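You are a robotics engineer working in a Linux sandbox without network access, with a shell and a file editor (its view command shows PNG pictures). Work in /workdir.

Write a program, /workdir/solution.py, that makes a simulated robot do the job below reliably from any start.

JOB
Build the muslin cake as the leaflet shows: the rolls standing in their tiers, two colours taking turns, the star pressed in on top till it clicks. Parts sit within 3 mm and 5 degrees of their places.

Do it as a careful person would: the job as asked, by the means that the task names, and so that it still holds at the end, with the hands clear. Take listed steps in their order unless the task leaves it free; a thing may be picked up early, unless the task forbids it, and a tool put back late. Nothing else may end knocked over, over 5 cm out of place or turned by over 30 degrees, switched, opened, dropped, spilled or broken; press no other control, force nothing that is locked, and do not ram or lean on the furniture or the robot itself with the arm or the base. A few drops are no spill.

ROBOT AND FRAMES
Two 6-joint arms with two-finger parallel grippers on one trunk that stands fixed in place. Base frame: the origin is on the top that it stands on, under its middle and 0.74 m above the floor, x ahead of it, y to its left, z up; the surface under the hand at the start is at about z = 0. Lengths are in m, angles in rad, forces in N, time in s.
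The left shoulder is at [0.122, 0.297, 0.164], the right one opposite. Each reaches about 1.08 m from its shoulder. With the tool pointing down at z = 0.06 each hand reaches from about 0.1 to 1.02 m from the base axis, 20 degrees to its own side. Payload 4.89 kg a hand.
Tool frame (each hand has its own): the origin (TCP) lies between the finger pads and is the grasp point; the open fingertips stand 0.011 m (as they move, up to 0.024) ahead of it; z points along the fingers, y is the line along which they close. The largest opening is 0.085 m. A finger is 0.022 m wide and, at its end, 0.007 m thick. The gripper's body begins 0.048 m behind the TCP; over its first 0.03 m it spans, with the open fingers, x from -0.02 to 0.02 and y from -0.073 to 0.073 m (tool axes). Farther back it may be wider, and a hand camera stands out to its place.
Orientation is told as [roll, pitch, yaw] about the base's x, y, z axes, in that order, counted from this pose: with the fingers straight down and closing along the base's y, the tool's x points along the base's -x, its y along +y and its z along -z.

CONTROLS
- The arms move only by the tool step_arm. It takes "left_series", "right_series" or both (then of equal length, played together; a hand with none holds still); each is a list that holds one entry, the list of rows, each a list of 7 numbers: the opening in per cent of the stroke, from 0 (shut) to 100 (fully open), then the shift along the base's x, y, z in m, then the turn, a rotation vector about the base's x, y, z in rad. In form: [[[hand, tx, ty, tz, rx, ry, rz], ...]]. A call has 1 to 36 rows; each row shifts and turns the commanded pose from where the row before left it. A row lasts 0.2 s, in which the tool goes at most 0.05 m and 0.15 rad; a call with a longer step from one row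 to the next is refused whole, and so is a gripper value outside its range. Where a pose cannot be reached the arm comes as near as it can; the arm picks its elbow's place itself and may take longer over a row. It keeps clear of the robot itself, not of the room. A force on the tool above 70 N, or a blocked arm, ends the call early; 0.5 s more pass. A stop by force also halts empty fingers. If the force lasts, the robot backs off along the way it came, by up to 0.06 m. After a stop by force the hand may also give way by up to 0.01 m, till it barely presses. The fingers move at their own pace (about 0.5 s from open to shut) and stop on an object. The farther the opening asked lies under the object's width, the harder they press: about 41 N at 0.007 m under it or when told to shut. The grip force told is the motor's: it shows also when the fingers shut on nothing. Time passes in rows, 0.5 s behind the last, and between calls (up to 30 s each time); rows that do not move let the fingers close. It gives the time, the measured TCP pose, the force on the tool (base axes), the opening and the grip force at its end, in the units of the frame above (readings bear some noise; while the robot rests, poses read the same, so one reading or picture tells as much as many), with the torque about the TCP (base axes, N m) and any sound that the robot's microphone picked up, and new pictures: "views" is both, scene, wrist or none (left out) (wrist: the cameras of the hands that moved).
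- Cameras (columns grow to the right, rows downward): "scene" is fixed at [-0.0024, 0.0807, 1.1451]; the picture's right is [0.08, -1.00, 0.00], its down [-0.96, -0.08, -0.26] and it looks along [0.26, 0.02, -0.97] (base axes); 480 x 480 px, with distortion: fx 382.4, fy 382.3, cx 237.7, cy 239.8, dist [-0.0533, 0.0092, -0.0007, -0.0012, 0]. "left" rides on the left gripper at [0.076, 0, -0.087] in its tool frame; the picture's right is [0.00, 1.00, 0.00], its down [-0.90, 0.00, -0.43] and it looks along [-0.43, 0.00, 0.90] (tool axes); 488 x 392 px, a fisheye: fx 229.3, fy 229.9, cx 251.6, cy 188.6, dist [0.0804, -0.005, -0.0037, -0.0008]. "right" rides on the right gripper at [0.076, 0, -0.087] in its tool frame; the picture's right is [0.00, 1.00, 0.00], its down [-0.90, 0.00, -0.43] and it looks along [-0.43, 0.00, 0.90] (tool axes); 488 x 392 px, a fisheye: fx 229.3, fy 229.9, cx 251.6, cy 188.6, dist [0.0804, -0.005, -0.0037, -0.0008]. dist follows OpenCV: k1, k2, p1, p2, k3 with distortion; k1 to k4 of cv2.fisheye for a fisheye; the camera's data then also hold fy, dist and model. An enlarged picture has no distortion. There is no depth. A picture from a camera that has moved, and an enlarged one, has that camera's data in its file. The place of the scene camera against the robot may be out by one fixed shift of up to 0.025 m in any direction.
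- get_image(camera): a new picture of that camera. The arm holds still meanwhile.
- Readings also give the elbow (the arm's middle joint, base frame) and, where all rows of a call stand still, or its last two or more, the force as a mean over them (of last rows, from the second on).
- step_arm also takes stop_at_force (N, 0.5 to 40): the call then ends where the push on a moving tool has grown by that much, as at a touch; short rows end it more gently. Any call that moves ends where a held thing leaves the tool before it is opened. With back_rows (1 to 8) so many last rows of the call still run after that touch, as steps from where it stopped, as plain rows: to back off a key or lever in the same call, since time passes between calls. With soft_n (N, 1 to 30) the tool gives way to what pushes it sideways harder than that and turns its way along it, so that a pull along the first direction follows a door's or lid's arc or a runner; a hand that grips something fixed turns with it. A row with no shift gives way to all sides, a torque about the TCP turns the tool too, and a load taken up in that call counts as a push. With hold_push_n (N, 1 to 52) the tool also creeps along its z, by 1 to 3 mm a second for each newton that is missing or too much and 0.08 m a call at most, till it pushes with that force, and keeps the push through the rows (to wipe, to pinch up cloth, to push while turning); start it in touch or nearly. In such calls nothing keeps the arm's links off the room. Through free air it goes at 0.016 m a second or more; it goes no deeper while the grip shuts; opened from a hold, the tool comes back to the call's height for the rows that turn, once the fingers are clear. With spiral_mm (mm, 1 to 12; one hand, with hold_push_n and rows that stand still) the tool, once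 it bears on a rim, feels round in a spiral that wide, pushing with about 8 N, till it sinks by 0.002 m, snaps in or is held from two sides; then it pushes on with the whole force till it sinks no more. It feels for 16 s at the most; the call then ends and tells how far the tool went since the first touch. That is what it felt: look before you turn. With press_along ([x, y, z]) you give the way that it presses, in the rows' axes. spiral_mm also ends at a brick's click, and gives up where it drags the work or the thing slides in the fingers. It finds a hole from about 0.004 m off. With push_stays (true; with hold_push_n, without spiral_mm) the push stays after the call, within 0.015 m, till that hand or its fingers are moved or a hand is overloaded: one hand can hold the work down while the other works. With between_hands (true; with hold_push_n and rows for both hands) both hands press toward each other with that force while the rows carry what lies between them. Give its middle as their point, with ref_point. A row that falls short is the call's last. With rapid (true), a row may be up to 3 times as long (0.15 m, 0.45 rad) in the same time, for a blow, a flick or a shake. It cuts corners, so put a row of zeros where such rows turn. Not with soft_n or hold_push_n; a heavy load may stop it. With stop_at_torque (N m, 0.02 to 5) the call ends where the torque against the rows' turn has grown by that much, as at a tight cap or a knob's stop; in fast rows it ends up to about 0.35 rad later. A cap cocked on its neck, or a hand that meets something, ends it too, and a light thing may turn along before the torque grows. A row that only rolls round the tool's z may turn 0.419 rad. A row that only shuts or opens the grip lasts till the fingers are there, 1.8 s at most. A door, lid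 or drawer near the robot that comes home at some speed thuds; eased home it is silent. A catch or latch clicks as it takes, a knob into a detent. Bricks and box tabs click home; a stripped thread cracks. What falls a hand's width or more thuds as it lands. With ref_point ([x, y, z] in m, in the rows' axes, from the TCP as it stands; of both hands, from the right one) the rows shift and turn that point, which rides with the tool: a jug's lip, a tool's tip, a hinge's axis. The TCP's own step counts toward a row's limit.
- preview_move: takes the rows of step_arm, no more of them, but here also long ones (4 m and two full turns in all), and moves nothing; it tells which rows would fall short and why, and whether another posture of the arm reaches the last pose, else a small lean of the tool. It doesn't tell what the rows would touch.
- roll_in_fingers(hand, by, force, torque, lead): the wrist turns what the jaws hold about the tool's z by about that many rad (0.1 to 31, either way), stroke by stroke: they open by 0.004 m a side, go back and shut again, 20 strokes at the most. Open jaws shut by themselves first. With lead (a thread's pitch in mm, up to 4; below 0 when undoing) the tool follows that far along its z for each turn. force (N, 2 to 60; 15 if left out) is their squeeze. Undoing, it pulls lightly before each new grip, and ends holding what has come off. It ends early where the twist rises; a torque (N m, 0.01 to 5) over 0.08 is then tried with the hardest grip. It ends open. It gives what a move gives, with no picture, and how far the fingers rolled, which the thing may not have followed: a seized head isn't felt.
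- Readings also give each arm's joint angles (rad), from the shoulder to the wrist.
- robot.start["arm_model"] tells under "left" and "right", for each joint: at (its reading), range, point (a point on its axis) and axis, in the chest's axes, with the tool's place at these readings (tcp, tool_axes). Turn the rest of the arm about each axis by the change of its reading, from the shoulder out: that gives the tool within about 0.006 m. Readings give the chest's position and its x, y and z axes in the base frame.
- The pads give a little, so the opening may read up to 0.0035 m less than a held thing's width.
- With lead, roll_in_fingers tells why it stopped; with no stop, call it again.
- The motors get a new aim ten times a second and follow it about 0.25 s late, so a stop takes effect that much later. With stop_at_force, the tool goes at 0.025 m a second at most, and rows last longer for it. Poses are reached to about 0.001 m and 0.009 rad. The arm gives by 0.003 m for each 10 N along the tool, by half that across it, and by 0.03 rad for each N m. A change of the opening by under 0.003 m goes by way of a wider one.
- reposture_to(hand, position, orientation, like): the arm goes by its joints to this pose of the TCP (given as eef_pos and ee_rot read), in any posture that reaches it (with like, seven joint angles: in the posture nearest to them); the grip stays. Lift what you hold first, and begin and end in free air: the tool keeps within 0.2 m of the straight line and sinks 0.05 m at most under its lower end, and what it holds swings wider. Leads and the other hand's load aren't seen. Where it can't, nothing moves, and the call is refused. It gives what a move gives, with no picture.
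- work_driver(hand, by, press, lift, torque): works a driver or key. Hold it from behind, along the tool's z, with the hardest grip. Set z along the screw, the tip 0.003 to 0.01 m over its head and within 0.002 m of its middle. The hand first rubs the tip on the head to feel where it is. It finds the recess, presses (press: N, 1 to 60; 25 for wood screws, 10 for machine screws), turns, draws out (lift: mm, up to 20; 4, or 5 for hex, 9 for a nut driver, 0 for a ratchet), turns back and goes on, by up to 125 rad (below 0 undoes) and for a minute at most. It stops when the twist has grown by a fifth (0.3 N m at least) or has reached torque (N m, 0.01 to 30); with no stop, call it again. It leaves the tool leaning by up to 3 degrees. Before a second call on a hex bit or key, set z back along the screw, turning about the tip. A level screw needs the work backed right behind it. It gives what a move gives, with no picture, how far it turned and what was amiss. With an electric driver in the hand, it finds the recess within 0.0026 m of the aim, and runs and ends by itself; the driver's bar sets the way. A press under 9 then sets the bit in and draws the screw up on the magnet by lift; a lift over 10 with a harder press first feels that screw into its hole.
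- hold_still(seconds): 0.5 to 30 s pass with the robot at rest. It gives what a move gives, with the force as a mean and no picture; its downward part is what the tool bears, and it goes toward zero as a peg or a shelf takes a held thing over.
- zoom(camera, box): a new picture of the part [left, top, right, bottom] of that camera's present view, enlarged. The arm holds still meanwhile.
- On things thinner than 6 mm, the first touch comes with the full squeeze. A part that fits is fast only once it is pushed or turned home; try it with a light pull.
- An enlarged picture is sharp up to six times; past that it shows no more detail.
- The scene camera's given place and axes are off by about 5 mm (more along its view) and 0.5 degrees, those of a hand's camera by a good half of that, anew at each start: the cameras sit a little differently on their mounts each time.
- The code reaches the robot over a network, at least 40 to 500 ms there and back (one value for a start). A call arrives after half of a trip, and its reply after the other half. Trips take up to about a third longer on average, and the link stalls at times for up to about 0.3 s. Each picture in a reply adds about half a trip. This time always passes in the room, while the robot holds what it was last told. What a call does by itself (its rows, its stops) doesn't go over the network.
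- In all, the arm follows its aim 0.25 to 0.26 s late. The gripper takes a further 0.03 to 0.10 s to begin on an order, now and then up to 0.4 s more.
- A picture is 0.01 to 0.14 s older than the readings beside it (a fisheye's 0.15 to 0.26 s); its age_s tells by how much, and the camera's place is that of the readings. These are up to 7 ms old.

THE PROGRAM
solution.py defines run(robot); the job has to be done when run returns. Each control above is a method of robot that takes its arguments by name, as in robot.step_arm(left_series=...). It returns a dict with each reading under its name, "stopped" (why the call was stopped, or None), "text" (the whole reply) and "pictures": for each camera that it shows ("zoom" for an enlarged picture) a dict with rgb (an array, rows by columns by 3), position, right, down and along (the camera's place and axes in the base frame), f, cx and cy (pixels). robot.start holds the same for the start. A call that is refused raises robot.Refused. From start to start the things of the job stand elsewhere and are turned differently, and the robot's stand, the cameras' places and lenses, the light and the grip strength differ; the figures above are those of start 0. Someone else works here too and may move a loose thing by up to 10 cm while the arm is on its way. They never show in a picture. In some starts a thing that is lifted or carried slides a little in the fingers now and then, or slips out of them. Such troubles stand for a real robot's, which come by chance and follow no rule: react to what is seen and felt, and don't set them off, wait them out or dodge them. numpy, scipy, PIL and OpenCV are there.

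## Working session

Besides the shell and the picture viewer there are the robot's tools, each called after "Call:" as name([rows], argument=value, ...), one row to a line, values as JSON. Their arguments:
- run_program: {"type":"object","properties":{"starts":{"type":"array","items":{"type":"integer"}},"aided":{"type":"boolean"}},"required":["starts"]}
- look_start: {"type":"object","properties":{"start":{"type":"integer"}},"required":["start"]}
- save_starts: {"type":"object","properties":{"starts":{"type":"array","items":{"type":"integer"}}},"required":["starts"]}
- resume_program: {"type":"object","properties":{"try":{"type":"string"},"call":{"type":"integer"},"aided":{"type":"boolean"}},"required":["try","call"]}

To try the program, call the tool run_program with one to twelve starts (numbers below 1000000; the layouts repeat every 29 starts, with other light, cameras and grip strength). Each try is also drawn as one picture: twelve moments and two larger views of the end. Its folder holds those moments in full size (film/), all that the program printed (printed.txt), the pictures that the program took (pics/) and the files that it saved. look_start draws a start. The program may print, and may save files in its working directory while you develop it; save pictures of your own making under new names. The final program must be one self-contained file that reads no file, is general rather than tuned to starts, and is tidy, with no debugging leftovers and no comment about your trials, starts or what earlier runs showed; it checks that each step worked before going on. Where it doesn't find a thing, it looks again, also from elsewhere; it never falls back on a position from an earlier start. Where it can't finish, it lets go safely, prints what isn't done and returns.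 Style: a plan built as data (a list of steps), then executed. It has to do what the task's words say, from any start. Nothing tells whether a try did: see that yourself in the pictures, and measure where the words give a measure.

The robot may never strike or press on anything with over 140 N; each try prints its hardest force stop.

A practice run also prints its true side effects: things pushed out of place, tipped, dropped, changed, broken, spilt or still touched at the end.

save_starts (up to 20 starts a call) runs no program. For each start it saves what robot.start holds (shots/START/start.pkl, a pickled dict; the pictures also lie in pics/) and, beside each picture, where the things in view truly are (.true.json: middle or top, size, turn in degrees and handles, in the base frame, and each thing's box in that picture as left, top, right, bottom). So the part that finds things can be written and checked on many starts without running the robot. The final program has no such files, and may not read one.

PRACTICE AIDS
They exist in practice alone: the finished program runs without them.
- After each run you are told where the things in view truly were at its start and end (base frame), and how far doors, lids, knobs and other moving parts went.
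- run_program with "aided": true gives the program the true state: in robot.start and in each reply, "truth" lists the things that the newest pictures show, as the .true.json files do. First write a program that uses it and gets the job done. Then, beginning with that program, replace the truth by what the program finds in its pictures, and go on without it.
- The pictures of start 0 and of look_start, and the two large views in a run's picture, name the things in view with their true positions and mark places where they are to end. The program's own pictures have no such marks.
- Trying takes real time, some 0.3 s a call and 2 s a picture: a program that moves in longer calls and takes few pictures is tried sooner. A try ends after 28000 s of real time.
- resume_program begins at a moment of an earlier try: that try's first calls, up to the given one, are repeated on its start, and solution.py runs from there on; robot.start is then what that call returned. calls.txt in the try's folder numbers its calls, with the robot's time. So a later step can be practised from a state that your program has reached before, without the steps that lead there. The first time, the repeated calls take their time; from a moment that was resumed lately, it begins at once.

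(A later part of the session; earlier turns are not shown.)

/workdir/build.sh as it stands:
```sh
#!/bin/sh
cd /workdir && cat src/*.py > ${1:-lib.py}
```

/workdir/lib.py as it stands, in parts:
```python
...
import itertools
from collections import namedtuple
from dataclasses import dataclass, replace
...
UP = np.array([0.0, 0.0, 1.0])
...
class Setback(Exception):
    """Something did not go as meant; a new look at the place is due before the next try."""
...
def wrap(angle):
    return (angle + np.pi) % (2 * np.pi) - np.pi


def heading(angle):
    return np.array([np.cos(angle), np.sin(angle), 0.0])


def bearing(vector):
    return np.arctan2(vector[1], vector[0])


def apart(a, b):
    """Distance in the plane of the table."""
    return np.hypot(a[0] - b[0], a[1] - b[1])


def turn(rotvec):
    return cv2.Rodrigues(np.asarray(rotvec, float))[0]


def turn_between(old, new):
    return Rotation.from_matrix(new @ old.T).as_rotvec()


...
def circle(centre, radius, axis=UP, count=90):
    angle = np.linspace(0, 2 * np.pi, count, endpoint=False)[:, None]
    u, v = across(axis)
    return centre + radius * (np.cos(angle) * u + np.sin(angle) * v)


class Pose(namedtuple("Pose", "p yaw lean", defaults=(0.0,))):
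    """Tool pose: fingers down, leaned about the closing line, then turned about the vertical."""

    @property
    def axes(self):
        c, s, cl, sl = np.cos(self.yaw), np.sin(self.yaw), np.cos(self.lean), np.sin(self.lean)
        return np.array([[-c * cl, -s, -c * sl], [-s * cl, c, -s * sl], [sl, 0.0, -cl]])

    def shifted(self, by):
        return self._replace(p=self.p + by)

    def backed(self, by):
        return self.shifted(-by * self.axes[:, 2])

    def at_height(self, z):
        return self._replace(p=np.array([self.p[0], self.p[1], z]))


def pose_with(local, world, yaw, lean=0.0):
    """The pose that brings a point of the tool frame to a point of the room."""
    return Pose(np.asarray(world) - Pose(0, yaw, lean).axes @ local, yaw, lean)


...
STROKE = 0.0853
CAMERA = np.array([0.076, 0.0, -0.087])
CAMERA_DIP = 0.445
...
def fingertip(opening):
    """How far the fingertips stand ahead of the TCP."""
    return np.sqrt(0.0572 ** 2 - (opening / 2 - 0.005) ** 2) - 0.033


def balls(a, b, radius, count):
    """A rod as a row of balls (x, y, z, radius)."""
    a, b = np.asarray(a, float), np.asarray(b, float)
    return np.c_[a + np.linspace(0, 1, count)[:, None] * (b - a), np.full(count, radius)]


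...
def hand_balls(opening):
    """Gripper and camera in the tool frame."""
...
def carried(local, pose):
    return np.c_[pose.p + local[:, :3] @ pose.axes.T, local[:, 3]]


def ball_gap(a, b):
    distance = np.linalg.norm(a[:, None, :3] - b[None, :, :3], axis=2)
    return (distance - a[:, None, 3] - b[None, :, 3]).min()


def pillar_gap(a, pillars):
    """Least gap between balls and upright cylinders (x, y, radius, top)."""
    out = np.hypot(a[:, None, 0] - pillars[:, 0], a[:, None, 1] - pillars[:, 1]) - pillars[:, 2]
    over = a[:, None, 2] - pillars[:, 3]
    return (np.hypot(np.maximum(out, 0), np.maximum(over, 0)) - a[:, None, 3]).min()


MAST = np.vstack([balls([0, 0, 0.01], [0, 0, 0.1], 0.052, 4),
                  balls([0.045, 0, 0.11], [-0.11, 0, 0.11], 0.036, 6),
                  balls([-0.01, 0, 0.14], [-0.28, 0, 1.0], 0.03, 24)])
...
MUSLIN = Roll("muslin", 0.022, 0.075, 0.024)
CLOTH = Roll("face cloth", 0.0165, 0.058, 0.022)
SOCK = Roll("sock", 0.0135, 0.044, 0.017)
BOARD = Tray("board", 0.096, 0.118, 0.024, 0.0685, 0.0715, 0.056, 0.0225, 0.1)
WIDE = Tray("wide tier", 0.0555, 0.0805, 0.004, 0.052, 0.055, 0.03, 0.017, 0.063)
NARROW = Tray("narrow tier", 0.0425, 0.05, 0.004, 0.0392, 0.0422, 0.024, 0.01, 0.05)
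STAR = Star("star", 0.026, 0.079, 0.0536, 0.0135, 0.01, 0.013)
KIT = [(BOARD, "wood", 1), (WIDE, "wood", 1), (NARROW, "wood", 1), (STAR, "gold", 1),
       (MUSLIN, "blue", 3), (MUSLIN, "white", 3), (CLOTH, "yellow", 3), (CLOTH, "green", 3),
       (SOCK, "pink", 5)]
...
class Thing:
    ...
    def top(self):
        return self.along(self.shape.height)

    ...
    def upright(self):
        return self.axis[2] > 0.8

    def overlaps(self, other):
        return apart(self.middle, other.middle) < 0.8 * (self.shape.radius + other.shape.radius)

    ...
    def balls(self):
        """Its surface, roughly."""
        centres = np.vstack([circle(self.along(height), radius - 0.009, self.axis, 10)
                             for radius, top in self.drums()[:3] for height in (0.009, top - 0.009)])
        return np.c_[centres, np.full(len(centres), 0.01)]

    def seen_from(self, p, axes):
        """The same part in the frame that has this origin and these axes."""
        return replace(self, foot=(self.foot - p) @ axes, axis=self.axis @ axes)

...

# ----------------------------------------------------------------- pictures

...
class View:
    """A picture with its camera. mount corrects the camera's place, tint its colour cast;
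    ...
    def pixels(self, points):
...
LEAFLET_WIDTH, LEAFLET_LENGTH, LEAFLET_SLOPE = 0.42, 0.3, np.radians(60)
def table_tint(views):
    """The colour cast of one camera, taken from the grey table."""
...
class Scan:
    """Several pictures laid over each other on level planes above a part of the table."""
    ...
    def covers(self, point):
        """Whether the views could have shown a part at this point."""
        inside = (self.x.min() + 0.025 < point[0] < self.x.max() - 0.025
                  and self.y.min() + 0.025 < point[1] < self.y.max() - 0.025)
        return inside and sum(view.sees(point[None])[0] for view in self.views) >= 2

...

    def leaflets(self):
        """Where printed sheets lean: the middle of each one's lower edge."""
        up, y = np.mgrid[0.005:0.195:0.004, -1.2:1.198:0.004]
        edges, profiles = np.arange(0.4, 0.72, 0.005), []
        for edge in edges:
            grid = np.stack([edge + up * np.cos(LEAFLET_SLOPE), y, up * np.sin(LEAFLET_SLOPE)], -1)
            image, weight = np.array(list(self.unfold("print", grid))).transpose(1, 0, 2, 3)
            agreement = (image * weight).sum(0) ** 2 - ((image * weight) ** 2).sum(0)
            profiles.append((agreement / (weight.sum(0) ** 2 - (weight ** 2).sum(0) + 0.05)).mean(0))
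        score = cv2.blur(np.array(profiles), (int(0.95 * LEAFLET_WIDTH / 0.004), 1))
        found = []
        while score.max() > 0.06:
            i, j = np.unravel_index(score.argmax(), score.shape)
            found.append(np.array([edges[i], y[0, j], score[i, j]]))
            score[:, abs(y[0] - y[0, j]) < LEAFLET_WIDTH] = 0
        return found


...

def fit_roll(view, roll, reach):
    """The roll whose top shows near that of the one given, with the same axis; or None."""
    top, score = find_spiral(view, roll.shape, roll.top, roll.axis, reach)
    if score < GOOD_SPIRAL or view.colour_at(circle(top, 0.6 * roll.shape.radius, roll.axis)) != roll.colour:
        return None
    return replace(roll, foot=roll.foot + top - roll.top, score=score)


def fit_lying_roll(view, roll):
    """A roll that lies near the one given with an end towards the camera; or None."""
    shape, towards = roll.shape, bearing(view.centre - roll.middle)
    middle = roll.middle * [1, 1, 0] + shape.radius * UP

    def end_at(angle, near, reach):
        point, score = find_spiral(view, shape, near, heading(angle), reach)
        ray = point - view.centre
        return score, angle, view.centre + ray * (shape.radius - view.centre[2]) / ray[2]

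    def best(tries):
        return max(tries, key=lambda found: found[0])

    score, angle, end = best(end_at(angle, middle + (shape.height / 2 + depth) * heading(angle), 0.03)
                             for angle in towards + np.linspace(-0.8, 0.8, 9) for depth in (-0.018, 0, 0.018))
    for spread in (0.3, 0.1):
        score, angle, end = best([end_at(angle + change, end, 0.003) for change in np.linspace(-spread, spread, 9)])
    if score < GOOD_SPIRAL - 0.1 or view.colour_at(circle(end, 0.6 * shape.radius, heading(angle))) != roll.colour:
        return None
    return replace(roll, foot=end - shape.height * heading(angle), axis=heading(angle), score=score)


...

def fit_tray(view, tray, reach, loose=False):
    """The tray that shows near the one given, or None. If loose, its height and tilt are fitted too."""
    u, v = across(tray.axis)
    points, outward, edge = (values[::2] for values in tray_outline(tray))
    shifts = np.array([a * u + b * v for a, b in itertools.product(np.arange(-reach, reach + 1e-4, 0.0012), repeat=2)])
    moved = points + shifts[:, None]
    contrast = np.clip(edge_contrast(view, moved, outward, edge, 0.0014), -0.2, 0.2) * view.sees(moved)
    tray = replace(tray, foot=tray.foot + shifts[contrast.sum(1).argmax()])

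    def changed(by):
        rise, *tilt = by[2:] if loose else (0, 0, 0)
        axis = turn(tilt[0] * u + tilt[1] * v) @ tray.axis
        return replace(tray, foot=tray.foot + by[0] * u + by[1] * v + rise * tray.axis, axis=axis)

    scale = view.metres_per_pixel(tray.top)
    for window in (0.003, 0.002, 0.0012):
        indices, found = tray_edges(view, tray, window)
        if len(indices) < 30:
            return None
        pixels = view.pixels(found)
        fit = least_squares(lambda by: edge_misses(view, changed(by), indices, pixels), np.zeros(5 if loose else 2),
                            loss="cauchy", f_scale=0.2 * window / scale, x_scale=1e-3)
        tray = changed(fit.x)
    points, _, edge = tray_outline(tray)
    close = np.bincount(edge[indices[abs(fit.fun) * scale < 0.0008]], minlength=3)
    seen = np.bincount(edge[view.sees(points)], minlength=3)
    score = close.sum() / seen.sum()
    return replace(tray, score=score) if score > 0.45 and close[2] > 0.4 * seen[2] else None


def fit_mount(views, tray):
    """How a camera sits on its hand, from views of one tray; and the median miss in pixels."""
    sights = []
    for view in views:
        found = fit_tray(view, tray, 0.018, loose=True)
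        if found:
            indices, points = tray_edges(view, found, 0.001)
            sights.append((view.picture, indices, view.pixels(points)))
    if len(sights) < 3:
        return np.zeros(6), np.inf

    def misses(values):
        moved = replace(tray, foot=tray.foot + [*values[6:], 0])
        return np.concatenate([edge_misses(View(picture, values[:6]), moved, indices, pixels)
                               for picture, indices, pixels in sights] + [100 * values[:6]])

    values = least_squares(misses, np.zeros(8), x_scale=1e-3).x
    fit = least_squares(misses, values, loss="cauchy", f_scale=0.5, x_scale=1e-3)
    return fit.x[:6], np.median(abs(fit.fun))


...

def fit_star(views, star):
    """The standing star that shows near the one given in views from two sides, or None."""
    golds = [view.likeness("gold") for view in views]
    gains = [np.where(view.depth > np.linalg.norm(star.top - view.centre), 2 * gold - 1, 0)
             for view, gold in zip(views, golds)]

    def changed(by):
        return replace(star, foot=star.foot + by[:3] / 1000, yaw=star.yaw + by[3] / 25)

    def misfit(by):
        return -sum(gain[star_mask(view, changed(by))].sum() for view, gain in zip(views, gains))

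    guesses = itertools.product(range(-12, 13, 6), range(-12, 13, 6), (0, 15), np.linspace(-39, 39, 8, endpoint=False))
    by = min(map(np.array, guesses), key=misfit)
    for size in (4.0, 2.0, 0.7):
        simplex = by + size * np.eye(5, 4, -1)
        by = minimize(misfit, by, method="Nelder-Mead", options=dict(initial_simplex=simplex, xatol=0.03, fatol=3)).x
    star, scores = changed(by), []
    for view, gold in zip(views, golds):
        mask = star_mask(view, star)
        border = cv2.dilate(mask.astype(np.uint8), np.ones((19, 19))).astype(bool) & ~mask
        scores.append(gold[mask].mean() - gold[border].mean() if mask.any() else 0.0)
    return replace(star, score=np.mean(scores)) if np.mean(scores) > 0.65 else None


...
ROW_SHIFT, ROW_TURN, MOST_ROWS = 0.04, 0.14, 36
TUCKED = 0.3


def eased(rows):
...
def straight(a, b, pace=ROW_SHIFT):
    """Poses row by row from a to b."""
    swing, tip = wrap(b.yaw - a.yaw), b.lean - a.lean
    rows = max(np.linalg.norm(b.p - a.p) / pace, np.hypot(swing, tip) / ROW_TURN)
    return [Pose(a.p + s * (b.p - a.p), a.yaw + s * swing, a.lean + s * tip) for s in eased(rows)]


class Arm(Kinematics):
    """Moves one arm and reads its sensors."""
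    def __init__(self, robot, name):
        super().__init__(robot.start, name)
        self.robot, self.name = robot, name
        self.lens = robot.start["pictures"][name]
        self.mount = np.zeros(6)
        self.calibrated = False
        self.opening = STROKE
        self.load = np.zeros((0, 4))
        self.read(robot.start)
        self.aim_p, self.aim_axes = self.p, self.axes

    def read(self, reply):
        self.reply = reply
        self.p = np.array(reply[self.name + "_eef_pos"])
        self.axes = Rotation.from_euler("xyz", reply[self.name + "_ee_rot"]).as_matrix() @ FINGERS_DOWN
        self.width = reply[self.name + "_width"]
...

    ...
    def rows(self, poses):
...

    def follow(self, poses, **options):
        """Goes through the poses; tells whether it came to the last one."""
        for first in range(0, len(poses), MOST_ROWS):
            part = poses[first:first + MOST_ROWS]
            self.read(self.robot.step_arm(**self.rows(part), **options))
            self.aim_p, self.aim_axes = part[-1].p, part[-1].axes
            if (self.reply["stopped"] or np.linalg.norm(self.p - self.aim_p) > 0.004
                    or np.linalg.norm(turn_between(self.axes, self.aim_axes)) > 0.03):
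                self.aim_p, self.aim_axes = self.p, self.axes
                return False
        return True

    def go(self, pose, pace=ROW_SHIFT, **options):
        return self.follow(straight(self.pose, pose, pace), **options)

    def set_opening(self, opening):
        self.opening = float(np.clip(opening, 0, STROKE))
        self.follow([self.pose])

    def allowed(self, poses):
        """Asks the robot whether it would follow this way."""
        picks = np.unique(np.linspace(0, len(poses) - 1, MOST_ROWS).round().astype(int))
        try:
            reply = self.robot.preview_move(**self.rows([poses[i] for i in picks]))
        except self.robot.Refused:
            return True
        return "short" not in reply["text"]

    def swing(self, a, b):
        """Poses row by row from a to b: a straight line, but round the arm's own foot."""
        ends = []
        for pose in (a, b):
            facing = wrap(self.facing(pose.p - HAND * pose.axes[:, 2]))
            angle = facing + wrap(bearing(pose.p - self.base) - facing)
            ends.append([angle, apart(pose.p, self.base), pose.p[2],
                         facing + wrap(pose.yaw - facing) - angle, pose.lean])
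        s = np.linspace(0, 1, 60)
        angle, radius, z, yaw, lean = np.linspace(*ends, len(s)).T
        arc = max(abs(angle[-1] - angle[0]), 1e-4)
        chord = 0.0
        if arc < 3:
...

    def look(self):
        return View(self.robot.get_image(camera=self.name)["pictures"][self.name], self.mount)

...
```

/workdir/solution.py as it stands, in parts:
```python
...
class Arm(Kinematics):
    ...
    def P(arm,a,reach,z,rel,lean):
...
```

```bash
cd /workdir && python3 - <<'E'
p='/workdir/src/50_arm.py'; s=open(p).read()
s=s.replace('''        self.mount = np.zeros(6)
        self.calibrated = False
        self.opening = STROKE
        self.load = np.zeros((0, 4))
''','''        self.mount, self.tint = np.zeros(6), np.ones(3)
        self.opening = STROKE
        self.load = None
''')
s=s.replace('''    @property
    def pose(self):''','''    @property
    def held(self):
        """The part in the hand, as it stands in the room."""
        return replace(self.load, foot=self.p + self.axes @ self.load.foot, axis=self.axes @ self.load.axis)

    @property
    def pose(self):''')
a=s.index('    def follow('); b=s.index('    def allowed(')
s=s[:a]+'''    def follow(self, poses, **options):
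        """Goes through the poses; tells whether it came to the last one."""
        for first in range(0, len(poses), MOST_ROWS):
            part = poses[first:first + MOST_ROWS]
            self.read(self.robot.step_arm(**self.rows(part), **options))
            self.aim_p, self.aim_axes = part[-1].p, part[-1].axes
            astray = (self.reply["stopped"] or np.linalg.norm(self.p - self.aim_p) > 0.0035
                      or np.linalg.norm(turn_between(self.axes, self.aim_axes)) > 0.03)
            if astray:
                self.aim_p, self.aim_axes = self.p, self.axes
            if self.load and self.width < self.opening + 0.002:
                lost, self.load = self.held, None
                raise Setback(f"the {lost} slipped out of the fingers", lost.foot)
            if astray:
                return False
        return True

    def go(self, pose, pace=ROW_SHIFT, **options):
        """Moves straight to a pose; tells whether it came there."""
        for _ in range(3):
            if self.follow(straight(self.pose, pose, pace), **options):
                return True
            if self.reply["stopped"]:
                break
        return False

    def feel(self, pose):
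        """Moves straight to a pose, unless it touches something on the way."""
        return self.go(pose, 0.005, stop_at_force=TOUCH)

    def settle(self, pose, point, tolerance=0.0004):
        """Corrects the aim till a point of the tool is where this pose puts it. Gives the correction."""
        for _ in range(4):
            miss = pose.p + pose.axes @ point - self.p - self.axes @ point
            if np.hypot(*miss[:2]) < tolerance:
                break
            self.follow([self.pose.shifted(miss * [0.9, 0.9, 0])])
        return (self.aim_p - pose.p) * [1, 1, 0]

    def set_opening(self, opening):
        self.opening = round(float(np.clip(opening, 0, STROKE)), 4)
        self.follow([self.pose])

'''+s[b:]
s=s[:s.index('    def look(self)')]+'''    def camera(self):
        """The view that the camera would have now, without taking a picture."""
        along, right = self.axes @ turn([0, -CAMERA_DIP, 0])[:, 2], self.axes[:, 1]
        return dict(self.lens, position=self.p + self.axes @ CAMERA, right=right, along=along,
                    down=np.cross(along, right))

    def picture(self, points=None):
        """A new picture: the whole view, or an enlarged one that takes in these points."""
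        if points is None:
            return self.robot.get_image(camera=self.name)["pictures"][self.name]
        uv = View(self.camera(), self.mount).pixels(points).reshape(-1, 2)
        size = np.array(self.lens["rgb"].shape[1::-1])
        half = int(np.clip(np.ptp(uv, axis=0).max() / 2, 41, size.min() / 2 - 1))
        u, v = np.clip((uv.min(0) + uv.max(0)) / 2, half, size - half).astype(int).tolist()
        return self.robot.zoom(camera=self.name, box=[u - half, v - half, u + half, v + half])["pictures"]["zoom"]

    def station(self, outward, reach, z, roll=0.0, lean=0.0):
        """A pose told from the arm's own foot, alike for both arms in the mirror."""
        facing = -self.side * outward
        return Pose(self.ahead(facing, reach, z), facing - self.side * roll, lean)

    def body(self, pose):
        """All of the arm's balls."""
        return np.vstack([self.column, carried(hand_balls(self.opening), pose), *(self.links(pose) or ())])
'''
s=s.replace('TUCKED = 0.3\n','TUCKED = 0.3\nTOUCH = 3.0\n')
open(p,'w').write(s)
E
cat > src/60_room.py <<'E'


# ------------------------------------------------------------------ the room

PARKINGS = [(1.6, 0.28, 0.5), (2.5, 0.28, 0.5), (0.8, 0.26, 0.52), (0.0, 0.24, 0.55)]
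WIDE_BERTH, NARROW_BERTH = 0.022, 0.0015


class Clearance:
    """Tells how much room one arm has to spare in a pose, with the other standing as given."""

    def __init__(self, room, arm, parking=None, without=None):
        other = room.other(arm)
        self.room, self.arm = room, arm
        self.other = other.body(parking or other.pose)
        pillars = [pillar for thing in room.loose + room.cake if thing is not without for pillar in thing.pillars()]
        self.pillars = np.vstack([np.reshape(pillars, (-1, 4)), room.clutter])

    def room_gap(self, body):
        x, y, z, radius = body.T
        low, high = body.min(0) - 0.16, body.max(0) + 0.16
        near = self.pillars[((self.pillars[:, :2] > low[:2]) & (self.pillars[:, :2] < high[:2])).all(1)
                            & (self.pillars[:, 3] > low[2])]
        gaps = [(self.room.wall - x - radius).min(), pillar_gap(body, near) if len(near) else 1.0]
        for edge, middle, _ in self.room.leaflets:
            face = z * np.cos(LEAFLET_SLOPE) - (x - edge) * np.sin(LEAFLET_SLOPE)
            sides = abs(y - middle) - LEAFLET_WIDTH / 2 - 0.005
            gaps.append((np.max([face, sides, z - LEAFLET_LENGTH * np.sin(LEAFLET_SLOPE)], 0) - radius).min() - 0.006)
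        return min(gaps)

    def __call__(self, pose, opening=STROKE, berth=WIDE_BERTH, load=None):
        """The least of all gaps, less what each should be; load is given as balls in the tool frame."""
        links = self.arm.links(pose)
        if links is None:
            return -1.0
        hand = carried(hand_balls(opening), pose)
        lowest = (hand[:, 2] - hand[:, 3]).min()
        if load is not None:
            hand = np.vstack([hand, carried(load, pose)])
        moving = np.vstack([hand, links[1]])
        return min(lowest - 0.002, self.room_gap(hand) - berth, self.room_gap(np.vstack(links)) - 0.01,
                   ball_gap(hand, links[0]) - 0.022, ball_gap(hand, self.arm.column) - 0.015,
                   ball_gap(moving, MAST) - 0.005, ball_gap(moving, self.other[:4]) - 0.02,
                   ball_gap(np.vstack([moving, links[0]]), self.other[4:]) - 0.045)


class Room:
    """What is known to stand where, and the ways of the arms through it."""

    def __init__(self, robot):
        self.arms = [Arm(robot, "left"), Arm(robot, "right")]
        self.loose, self.cake, self.leaflets = [], [], []
        self.clutter = np.zeros((0, 4))
        self.wall = max(0.66, *(arm.p[0] + 0.07 for arm in self.arms))

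    def other(self, arm):
        return self.arms[arm is self.arms[0]]

    def view(self, arm, picture, without=None):
        robot = np.vstack([MAST] + [each.body(each.pose) for each in self.arms])
        parts = self.cake + [each.held for each in self.arms if each.load and each.load is not without]
        return View(picture, arm.mount, arm.tint, robot, [part for part in parts if part is not without])

    def look(self, arm):
        return self.view(arm, arm.picture())

    def zoom(self, arm, centre, radius, without=None):
        """An enlarged view of a ball of the room; the part to be measured is not taken to hide anything."""
        outline = circle(centre, radius, View(arm.camera()).axes[:, 2], 12)
        return self.view(arm, arm.picture(outline), without)

    def ways(self, arm, goal):
        """Free ways to a pose, the lowest first: up, across and down, if need be by way of the arm's front."""
        clearance, start = Clearance(self, arm), arm.pose
        load = arm.load.balls() if arm.load else None

        def free(poses, berth, least=0.0):
            halves = [Pose((a.p + b.p) / 2, a.yaw + wrap(b.yaw - a.yaw) / 2, (a.lean + b.lean) / 2)
                      for a, b in zip(poses, poses[1:])]
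            return all(clearance(pose, arm.opening, berth, load) >= least for pose in poses + halves)

        least = min(0.0, *(clearance(pose, arm.opening, NARROW_BERTH, load) - 0.002 for pose in (start, goal)))
        lowest = max(start.p[2], goal.p[2])
        for via in ([], [(0.0, 0.38)], [(0.8, 0.36)], [(-0.6, 0.42)]):
            for z in np.arange(lowest, max(lowest + 0.01, 0.46), 0.03):
                stops = [start.at_height(z), *(arm.station(*place, z) for place in via), goal.at_height(z)]
                across_way = [pose for a, b in zip(stops, stops[1:]) for pose in arm.swing(a, b)]
                up, down = straight(start, stops[0]), straight(stops[-1], goal)
                if free(across_way, WIDE_BERTH, max(least, -0.01)) and free(up, NARROW_BERTH, least) \
                        and free(down, NARROW_BERTH, least):
                    yield (up if z > start.p[2] + 1e-3 else []) + across_way + (down if z > goal.p[2] + 1e-3 else [])

    def travel(self, arm, goal):
        for _ in range(3):
            way = next((way for way in itertools.islice(self.ways(arm, goal), 12) if arm.allowed(way)), None)
            if way is None:
                raise Setback(f"the {arm.name} arm has no free way")
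            if arm.follow(way):
                return
            if arm.reply["stopped"]:
                raise Setback(f"the {arm.name} arm was stopped: {arm.reply['stopped']}", arm.p)
            if np.linalg.norm(arm.p - goal.p) < 0.01:
                return
        raise Setback(f"the {arm.name} arm falls short")

    def parkings(self, arm):
        """Where the other arm may wait while this one works."""
        return [self.other(arm).station(*place) for place in PARKINGS]

    def make_way(self, arm, parking):
        other = self.other(arm)
        if np.linalg.norm(other.pose.p - parking.p) > 0.02:
            if np.linalg.norm(arm.pose.p - arm.station(*PARKINGS[0]).p) > 0.02 and not next(self.ways(other, parking), None):
                self.travel(arm, arm.station(*PARKINGS[0]))
            self.travel(other, parking)

    def free_spots(self, thing):
        """Places where a part could be set down, the nearest and roomiest first."""
        clearance = Clearance(self, self.arms[0], without=thing)
        ys = [part.foot[1] for part in self.loose + self.cake]
        spots = []
        for x, y in itertools.product(np.arange(0.14, 0.52, 0.03), np.arange(min(*ys, -0.3), max(*ys, 0.3), 0.03)):
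            gap = clearance.room_gap(np.array([[x, y, 0.01, thing.shape.radius]]))
            if gap > 0.03 and apart((x, y), self.cake[0].foot) > BOARD.radius + 0.07:
                spots.append((apart((x, y), thing.middle) - 4 * min(gap, 0.07), x, y))
        return [np.array([x, y, 0.0]) for _, x, y in sorted(spots)]
E
cat > src/70_lookout.py <<'E'


# ------------------------------------------------------------- looking round

# Outward angle, reach, roll and lean of the poses from which each arm surveys the table.
SURVEY = [(-1.2, 0.5, 0, -0.3), (-1.0, 0.3, 0, -0.3), (-0.4, 0.4, -1.5, -0.3), (-0.2, 0.4, -1.5, 0.7),
          (0.4, 0.33, 0, 0.35), (0.4, 0.4, 1.5, -0.3), (1.0, 0.5, 1.5, -0.3), (1.2, 0.5, 0, 0.7),
          (1.2, 0.5, -1.5, -0.3), (1.8, 0.3, -1.5, -0.3), (1.8, 0.3, -1.5, 0.35)]
SURVEY_HEIGHT = 0.33
TABLE = np.array([[-0.12, -1.15], [0.76, 1.15]])
SURE = {Roll: 0.55, Tray: 0.75, Star: 9.0}

Vantage = namedtuple("Vantage", "pose sight")


class Lookout:
    """Finds the parts and keeps the room's list of them true."""

    def __init__(self, room):
        self.room = room
        self.arm = room.arms[0]

    def vantages(self, point, distance, leans=(-0.25, 0.1, 0.45, 0.8)):
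        """The arm and parking that can best look at a point, and the poses to look from."""
        room, choices = self.room, []
        ahead = CAMERA + distance * turn([0, 0.2 - CAMERA_DIP, 0])[:, 2]
        poses = [pose_with(ahead, point, yaw, lean) for yaw in np.arange(12) * np.pi / 6 for lean in leans]
        for arm in room.arms:
            parking = room.parkings(arm)[0]
            clearance = Clearance(room, arm, parking)
            found = [Vantage(pose, (point - pose.p - pose.axes @ CAMERA) / distance)
                     for pose in poses if clearance(pose, berth=0.04) > 0.005]
            choices.append((len(found) * (2 if arm is self.arm else 1), arm, parking, found))
        return sorted(choices, key=lambda choice: -choice[0])

    def tour(self, arm, parking, vantages, count, first=-UP):
        """Visits a few vantages that differ most, beginning with the one that looks most nearly along first."""
        def marks(vantage):
            return np.r_[vantage.sight, 0.25 * heading(vantage.pose.yaw)]

        def merit(vantage):
            effort = 0.03 * abs(wrap(vantage.pose.yaw - arm.pose.yaw))
            if not visited:
                return vantage.sight @ first - effort
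            return min(np.linalg.norm(marks(vantage) - marks(other)) for other in visited) - effort

        visited, left = [], list(vantages)
        if left:
            self.room.make_way(arm, parking)
            self.arm = arm
        while left and len(visited) < count:
            vantage = left.pop(np.argmax([merit(each) for each in left]))
            if any(arm.allowed(way) for way in itertools.islice(self.room.ways(arm, vantage.pose), 1)):
                self.room.travel(arm, vantage.pose)
                visited.append(vantage)
                yield arm

    def visit(self, point, distance, count, first=-UP, **choice):
        _, arm, parking, vantages = self.vantages(point, distance, **choice)[0]
        return self.tour(arm, parking, vantages, count, first)

    def sweep(self):
        """Pictures of the whole table, for each arm's camera."""
        room, views = self.room, {}
        for arm in room.arms:
            room.travel(arm, arm.station(*PARKINGS[0]))
        for arm in room.arms:
            views[arm] = []
            for outward, reach, roll, lean in SURVEY[::-1]:
                pose = arm.station(outward, reach, SURVEY_HEIGHT + 0.04 * (len(room.cake) > 13), roll, lean)
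                if any(arm.allowed(way) for way in itertools.islice(room.ways(arm, pose), 1)):
                    room.travel(arm, pose)
                    views[arm].append(room.look(arm))
            room.travel(arm, arm.station(*PARKINGS[0]))
            arm.tint = table_tint(views[arm])
        return views

    def survey(self):
        """Looks over the whole table; the first time, it also finds how the cameras sit."""
        room, views = self.room, self.sweep()

        def scan():
            return Scan([View(view.picture, arm.mount, arm.tint, view.robot, view.parts)
                         for arm in room.arms for view in views[arm]], *TABLE)

        if not room.leaflets or not all(arm.mount.any() for arm in room.arms):
            rough = scan()
            room.leaflets = rough.leaflets()
            room.wall = max([edge + 0.19 for edge, _, _ in room.leaflets] or [room.wall])
            room.loose = self.likeliest(self.claims(rough))
            self.calibrate()
        room.loose = []
        self.take_stock(scan())

    def calibrate(self):
        trays = [thing for thing in self.room.loose if isinstance(thing.shape, Tray)]
        for arm in self.room.arms:
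            choices = [(min(len(vantages), 30) * tray.score, tray, parking, vantages) for tray in trays
                       for _, each, parking, vantages in self.vantages(tray.along(0.04), 0.25) if each is arm]
            for _, tray, parking, vantages in sorted(choices, key=lambda choice: -choice[0]):
                if arm.mount.any():
                    break
                views = [self.room.zoom(arm, tray.along(tray.shape.rim_top), tray.shape.rim_out + 0.025)
                         for _ in self.tour(arm, parking, vantages, 5)]
                mount, miss = fit_mount(views, tray)
                if miss < 0.8:
                    arm.mount = mount

    def claims(self, scan):
        """What looks like a part and is neither robot, leaflet nor cake."""
        room = self.room

        def possible(claim):
            x, y, _ = claim.middle
            return (all(apart(claim.middle, arm.base) > 0.08 for arm in room.arms) and np.hypot(x, y) > 0.055
                    and all(x < edge or abs(y - middle) > LEAFLET_WIDTH / 2 for edge, middle, _ in room.leaflets)
                    and x < room.wall - 0.03 and not any(claim.overlaps(part) for part in room.cake))

        return [claim for claim in scan.claims() if possible(claim)]

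    def lacking(self, claim, known):
        """Whether a part of this kind is still unaccounted for, and the place is not taken."""
        count = next(count for shape, colour, count in KIT if (shape, colour) == (claim.shape, claim.colour))
        held = [arm.load for arm in self.room.arms if arm.load]
        same = [thing for thing in known + held + self.room.cake
                if (thing.shape, thing.colour) == (claim.shape, claim.colour)]
        return len(same) < count and not any(claim.overlaps(thing) for thing in known)

    def likeliest(self, claims, known=()):
        known = list(known)
        for claim in claims:
            if self.lacking(claim, known):
                known.append(claim)
        return known

    def take_stock(self, scan):
        """Replaces what was believed about the scanned area; whatever is doubtful gets a closer look."""
        room, claims = self.room, self.claims(scan)
        known = [thing for thing in room.loose if not scan.covers(thing.middle)]
        known = self.likeliest([claim for claim in claims if claim.upright and claim.colour != "white"
                                and claim.score > SURE[type(claim.shape)]], known)
        room.loose = self.likeliest(claims, known)
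        for check in (self.standing, self.lying):
            misses = Counter()
            for claim in claims:
                kind = claim.shape, claim.colour
                if misses[kind] < 4 and self.lacking(claim, known):
                    found = check(claim)
                    misses[kind] += not found
                    known = self.likeliest([found] if found else [], known)
        room.loose = known
        inside = ((room.clutter[:, :2] > (scan.x.min(), scan.y.min()))
                  & (room.clutter[:, :2] < (scan.x.max(), scan.y.max()))).all(1)
        clutter = [cell for cell in scan.clutter()
                   if all(apart(cell, (x, y)) > radius + 0.02
                          for thing in known + room.cake for x, y, radius, _ in thing.pillars())]
        room.clutter = np.vstack([room.clutter[~inside], np.reshape(clutter, (-1, 4))])

    def standing(self, claim):
        """The part as a close look shows it, if it stands upright there."""
        thing = replace(claim, foot=claim.middle * [1, 1, 0], axis=UP)
        if claim.shape is STAR:
            views = [self.room.zoom(arm, thing.along(STAR.middle), 0.05)
                     for arm in self.visit(thing.along(STAR.middle), 0.22, 2, heading(0) - UP, leans=(-0.25, 0.1))]
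            return fit_star(views, thing) if len(views) == 2 else None
        for arm in self.visit(thing.top, 0.24, 1):
            view = self.room.zoom(arm, thing.top, thing.shape.radius + 0.035)
            return fit_roll(view, thing, 0.03) if isinstance(thing.shape, Roll) else fit_tray(view, thing, 0.02)
        return None

    def lying(self, claim):
        """The roll as a look at one of its ends shows it, if it lies there."""
        if not isinstance(claim.shape, Roll):
            return None
        middle = claim.middle * [1, 1, 0] + claim.shape.radius * UP
        axis = heading(0) if claim.upright else claim.axis
        for sight in (axis, -axis, np.cross(UP, axis)):
            for arm in self.visit(middle, 0.25, 1, sight - 0.5 * UP, leans=(-0.6, -0.4)):
                found = fit_lying_roll(self.room.zoom(arm, middle, 0.075), claim)
                if found:
                    return found
        return None

    def look_round(self, place):
        """Takes stock of the table round a place."""
        point = place * [1, 1, 0]
        views = [self.room.look(arm) for arm in self.visit(point, 0.36, 4, leans=(-0.1, 0.2, 0.45))]
        if len(views) > 1:
            self.take_stock(Scan(views, point - 0.16, point + 0.16))
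E
cat > src/80_builder.py <<'E'


# -------------------------------------------------------------- the handwork

FINGER_ROOM, LET_GO, SQUEEZE = 0.014, 0.005, 0.008
HOVER = 0.03
OFF_CENTRE, LAST_GRIP = 0.004, 0.012
GOOD_SLACK = 0.012

# How a part is to be held (its axis so far off the pads' middle, the fingertips so deep) and where it goes.
Seat = namedtuple("Seat", "foot yaw offset depth")
Move = namedtuple("Move", "merit arm parking grip seat")


def grip_width(shape):
    return {Roll: lambda: 2 * shape.radius, Tray: lambda: 2 * shape.post, Star: lambda: shape.thickness}[type(shape)]()


def grip_top(shape):
    """Height of the upper end of what the fingers close on."""
    return shape.post_top if isinstance(shape, Tray) else shape.height


def hand_on(thing, yaw, lean, offset, depth):
    """The pose in which the hand holds a part."""
    pad = min(depth / 2, 0.011)
    pose = pose_with([offset, 0, fingertip(grip_width(thing.shape)) - pad],
                     thing.along(grip_top(thing.shape) - depth + pad), yaw, lean)
    hand = carried(hand_balls(grip_width(thing.shape)), pose)
    return pose.shifted(UP * max(0.0, 0.004 - (hand[:, 2] - hand[:, 3]).min()))


def upright_pose(load, foot, yaw):
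    """The pose in which the part in the hand stands upright with its foot there."""
    return pose_with(load.foot, foot, yaw, np.arctan2(load.axis[0], -load.axis[2]))


class Builder:
    """Carries out the steps of the plan."""

    def __init__(self, robot):
        self.robot = robot
        self.room = Room(robot)
        self.lookout = Lookout(self.room)
        self.phase = 0.0

    @property
    def tray(self):
        return [part for part in self.room.cake if isinstance(part.shape, Tray)][-1]

    @property
    def ring(self):
        """The rolls that stand in the uppermost tray."""
        return self.room.cake[self.room.cake.index(self.tray) + 1:]

    # ---- where things go

    def slot(self, tier, index):
        """The bearing of a place in a tier's ring, and the foot of a roll in it."""
        step = 2 * np.pi / tier.count
        snug = 0.0004 / tier.ring * ((tier.count - 2) / 2 - index) * (index < tier.count - 1)
        angle = self.phase + index * step + snug
        return angle, self.tray.along(tier.tray.floor) + tier.ring * heading(angle)

    def seats(self, step):
        """The ways to put a step's part in its place."""
        shape, tray = step.shape, self.tray
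        if isinstance(shape, Tray):
            return [Seat(tray.along(tray.shape.post_top), yaw, 0.0, 0.024) for yaw in np.arange(8) * np.pi / 4]
        if shape is STAR:
            return [Seat(tray.along(NARROW.post_top - STAR.peg), self.phase + side * np.pi / 2, 0.0, 0.038)
                    for side in (1, -1)]
        angle, foot = self.slot(step.tier, step.index)
        if step.index == step.tier.count - 1:
            return [Seat(foot + (LAST_GRIP + 0.002) * UP, angle + turned, 0.0, LAST_GRIP) for turned in (0, np.pi)]
        return [Seat(foot, angle + np.radians(27) + turned, side * OFF_CENTRE, shape.grip_depth)
                for turned, side in ((0, 1), (np.pi, -1))]

    def approach(self, load, seat):
        """The poses from which the hand looks at the cake and from which it lowers the part into its seat."""
        over = max(part.top[2] for part in self.room.cake)
        final = upright_pose(load, seat.foot, seat.yaw)
        entry = final.shifted((over + 0.006 - seat.foot[2]) * UP)
        ahead = 0.012 if isinstance(load.shape, Roll) else -0.004
        camera = self.tray.foot - ahead * heading(seat.yaw)
        viewing = pose_with(CAMERA, camera, seat.yaw, final.lean).at_height(entry.p[2] + 0.03)
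        return viewing, entry, final

    # ---- choosing how

    def seat_slack(self, clearance, thing, seat):
        """The room that an arm has for putting a part in its seat."""
        standing = replace(thing, foot=seat.foot, axis=UP)
        pose = hand_on(standing, seat.yaw, 0.0, seat.offset, seat.depth)
        viewing, entry, final = self.approach(standing.seen_from(pose.p, pose.axes), seat)
        opening = grip_width(thing.shape) + LET_GO
        return min(clearance(viewing, opening), clearance(entry, opening, NARROW_BERTH),
                   clearance(final, opening, -GOOD_SLACK))

    @staticmethod
    def grip_slack(clearance, thing, pose):
        opening = grip_width(thing.shape) + FINGER_ROOM
        slack = clearance(pose, opening, NARROW_BERTH)
        for back in (0.03, 0.065) * bool(slack > -0.005):
            slack = min(slack, clearance(pose.backed(back), opening, NARROW_BERTH))
        return slack

    def grips(self, thing, offset, depth, leans):
        """Poses in which a part could be taken and then stood upright."""
        if thing.shape is STAR and thing.upright:
            return [hand_on(thing, thing.yaw + turned, lean, offset, depth) for turned in (0, np.pi) for lean in leans]
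        if thing.upright:
            return [hand_on(thing, yaw, lean, offset, depth) for yaw in np.arange(24) * np.pi / 12 for lean in leans]
        ends = [thing, replace(thing, foot=thing.top, axis=-thing.axis)]
        return [hand_on(end, bearing(end.axis * lean), lean, 0.0, depth)
                for end in ends for lean in (1.0, 0.8, -0.55, -0.75)]

    def direct_moves(self, thing, step, source=None):
        """Ways to take a part straight from above and put it into the cake, the best first."""
        room, moves = self.room, []
        for number in range(len(PARKINGS) * thing.upright):
            for arm in room.arms:
                parking = room.parkings(arm)[number]
                clearance, grips = Clearance(room, arm, parking, source or thing), {}
                for seat in self.seats(step):
                    slack = self.seat_slack(clearance, thing, seat)
                    if slack > 0 and seat.offset not in grips:
                        grips[seat.offset] = [(self.grip_slack(clearance, thing, pose), pose)
                                              for pose in self.grips(thing, seat.offset, seat.depth, [0.0])]
                    for room_to_grip, pose in grips[seat.offset] if slack > 0 else []:
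                        effort = (0.001 * abs(wrap(pose.yaw - seat.yaw)) + 0.0005 * abs(wrap(pose.yaw - arm.pose.yaw))
                                  + 0.004 * (arm is not self.lookout.arm) + 0.001 * (seat.offset < 0))
                        if room_to_grip > 0:
                            moves.append(Move(min(slack, room_to_grip, GOOD_SLACK) - effort, arm, parking, pose, seat))
            if any(move.merit > 0.002 for move in moves):
                break
        return sorted(moves, key=lambda move: -move.merit)

    def relay_moves(self, thing, step):
        """Ways to take a part somehow and stand it where it can be taken straight from above."""
        room, moves = self.room, []
        depth = self.seats(step)[0].depth if not isinstance(thing.shape, Roll) else thing.shape.grip_depth
        poses = self.grips(thing, 0.0, depth, (0.0, 0.25, -0.25, 0.5, -0.5, 0.75, -0.7, 1.0))
        for number in range(len(PARKINGS)):
            for arm in room.arms:
                parking = room.parkings(arm)[number]
                clearance = Clearance(room, arm, parking, thing)
                slacks = [(self.grip_slack(clearance, thing, pose), pose) for pose in poses]
                moves += [Move(min(slack, 0.02) - 0.012 * abs(pose.lean), arm, parking, pose, None)
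                          for slack, pose in slacks if slack > -0.002]
            if any(move.merit > 0.002 for move in moves):
                break
        return sorted(moves, key=lambda move: -move.merit)

    def choose(self, step):
        """A part for this step and the move to make with it."""
        room = self.room
        things = [thing for thing in room.loose if (thing.shape, thing.colour) == (step.shape, step.colour)]
        things.sort(key=lambda thing: apart(thing.foot, self.tray.foot))
        for planner in (self.direct_moves, self.relay_moves):
            for thing in things:
                for move in planner(thing, step)[:30:3]:
                    room.make_way(move.arm, move.parking)
                    way = next(room.ways(move.arm, self.hover(thing, move.grip)), None)
                    if way and move.arm.allowed(way[::2] + straight(way[-1], move.grip, 0.01)):
                        return thing, move
        raise Setback(f"no {step.colour} {step.shape.name} is in sight and reach")

    # ---- taking and setting down

    @staticmethod
    def hover(thing, grip):
        """The pose on the way to a grip in which the fingertips are a little short of the part."""
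        shape, along = thing.shape, grip.axes[:, 2]
        nearest = min((end - grip.p) @ along for end in (thing.foot, thing.top))
        nearest -= shape.radius * np.linalg.norm(np.cross(thing.axis, along)) * isinstance(shape, Roll)
        return grip.backed(fingertip(0.01) - nearest + HOVER)

    def measure(self, arm, thing, reach):
        """The part as the hand's camera shows it from where it is."""
        shape = thing.shape
        if isinstance(shape, Tray):
            view = self.room.zoom(arm, thing.along(shape.rim_top), shape.rim_out + reach + 0.004, thing)
            return fit_tray(view, thing, reach)
        if shape is STAR:
            return fit_star([self.room.zoom(arm, thing.along(STAR.middle), 0.045, thing)], thing) and thing
        if not thing.upright:
            return thing
        return fit_roll(self.room.zoom(arm, thing.top, shape.radius + reach + 0.002, thing), thing, reach)

    def take(self, thing, move):
        room, arm, shape = self.room, move.arm, thing.shape
        self.lookout.arm = arm
        arm.opening = round(grip_width(shape) + FINGER_ROOM, 4)
        room.travel(arm, self.hover(thing, move.grip))
        found = self.measure(arm, thing, 0.012)
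        if not found:
            raise Setback(f"the {thing} is not where it was", thing.middle)
        grip = move.grip.shifted(found.foot - thing.foot)
        thing.foot = found.foot
        near = self.hover(thing, grip).backed(0.004 - HOVER)
        arm.go(near, 0.02)
        grip = grip.shifted(arm.settle(near, np.zeros(3), 0.0006))
        if not arm.feel(grip):
            raise Setback(f"the fingers touched something on their way down to the {thing}", thing.middle)
        arm.set_opening(grip_width(shape) - SQUEEZE)
        if abs(arm.width - grip_width(shape) + 0.001) > 0.003:
            raise Setback(f"the fingers did not close on the {thing}", thing.middle)
        room.loose.remove(thing)
        if not thing.upright and thing.axis @ arm.axes[:, 2] > 0:
            thing = replace(thing, foot=thing.top, axis=-thing.axis)
        load = thing.seen_from(arm.p, arm.axes)
        arm.load = replace(load, foot=load.foot * [1, 0, 1], axis=load.axis * [1, 0, 1] / np.hypot(*load.axis[::2]))
        if not arm.go(arm.pose.shifted(0.012 * UP), 0.01) or not arm.go(self.hover(thing, grip).shifted(0.012 * UP), 0.02):
            raise Setback(f"the {thing} could not be lifted")

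    def release(self, arm):
        """Opens the fingers a little and draws them back. Gives the part as it was left."""
        thing, arm.load = arm.held, None
        arm.set_opening(grip_width(thing.shape) + LET_GO)
        clear = self.hover(thing, arm.pose)
        arm.feel(clear.backed(0.004 - HOVER))
        arm.go(clear, 0.02)
        return thing

    def set_down(self, arm, step=None):
        """Stands the part in the hand on a free spot, if a step is given one that suits it."""
        room, clearance = self.room, Clearance(self.room, arm)
        opening = grip_width(arm.load.shape) + LET_GO
        for spot in room.free_spots(arm.held):
            standing = replace(arm.load, foot=spot, axis=UP)
            poses = [upright_pose(arm.load, spot, yaw) for yaw in arm.pose.yaw + np.arange(12) * np.pi / 6]
            poses = [pose for pose in poses if clearance(pose, opening, 0.01) > 0.005
                     and clearance(self.hover(standing, pose), opening) > 0.005]
            poses.sort(key=lambda pose: abs(wrap(pose.yaw - arm.pose.yaw)))
            for pose in poses[:3]:
                standing.yaw = pose.yaw
                if next(room.ways(arm, pose.shifted(0.03 * UP)), None) and (not step or self.direct_moves(standing, step)):
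                    room.travel(arm, pose.shifted(0.03 * UP))
                    arm.feel(pose.shifted(-0.008 * UP))
                    self.release(arm)
                    room.loose.append(standing)
                    return
        raise Setback(f"there is no free spot for the {arm.load}")

    # ---- the cake

    def sight_cake(self, arm):
        """Measures the uppermost tray anew and shifts the whole cake with it."""
        tray = self.tray
        view = self.room.zoom(arm, tray.along(tray.shape.post_top), tray.shape.rim_out + 0.008, tray)
        found = fit_tray(view, tray, 0.008)
        if not found:
            raise Setback("the cake is not where it was", tray.foot)
        shift = found.foot - tray.foot
        for part in self.room.cake:
            part.foot = part.foot + shift
        return view

    def bring(self, step):
        """Fetches the step's part and holds it over the cake. Gives the arm and the part's seat."""
        thing, move = self.choose(step)
        if move.seat is None:
            self.take(thing, move)
            self.set_down(move.arm, step)
            thing, move = self.choose(step)
        if move.seat is None:
            raise Setback(f"the {thing} cannot be brought to the cake")
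        arm, number = move.arm, [seat.yaw for seat in self.seats(step)].index(move.seat.yaw)
        self.take(thing, move)
        self.room.travel(arm, self.approach(arm.load, move.seat)[0])
        self.sight_cake(arm)
        self.check_grip(arm)
        return arm, self.seats(step)[number]

    def check_grip(self, arm):
        held = arm.held
        if isinstance(held.shape, Roll):
            found = fit_roll(self.room.zoom(arm, held.top, held.shape.radius + 0.008, arm.load), held, 0.006)
        elif isinstance(held.shape, Tray):
            view = self.room.zoom(arm, held.along(held.shape.rim_top), held.shape.rim_out + 0.006, arm.load)
            found = fit_tray(view, held, 0.005, loose=True)
        else:
            self.room.zoom(arm, held.along(STAR.middle), 0.045, arm.load)
            found = held
        if not found:
            raise Setback(f"the {held} has shifted in the fingers")
        arm.load = found.seen_from(arm.p, arm.axes)

    def lower(self, arm, pose):
        """Feels its way to a pose and sets the foot of the part in the hand right."""
        if not arm.feel(pose):
            raise Setback(f"the {arm.load} touched the cake too early")
        return arm.settle(pose, arm.load.foot)

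    # ---- the steps

    def find_parts(self, step):
        room = self.room
        self.lookout.survey()
        room.cake = [thing for thing in room.loose if thing.shape is BOARD]
        room.loose = [thing for thing in room.loose if thing.shape is not BOARD]
        if not room.cake:
            raise Setback("the board is not in sight")

    def stand_roll(self, step):
        arm, seat = self.bring(step)
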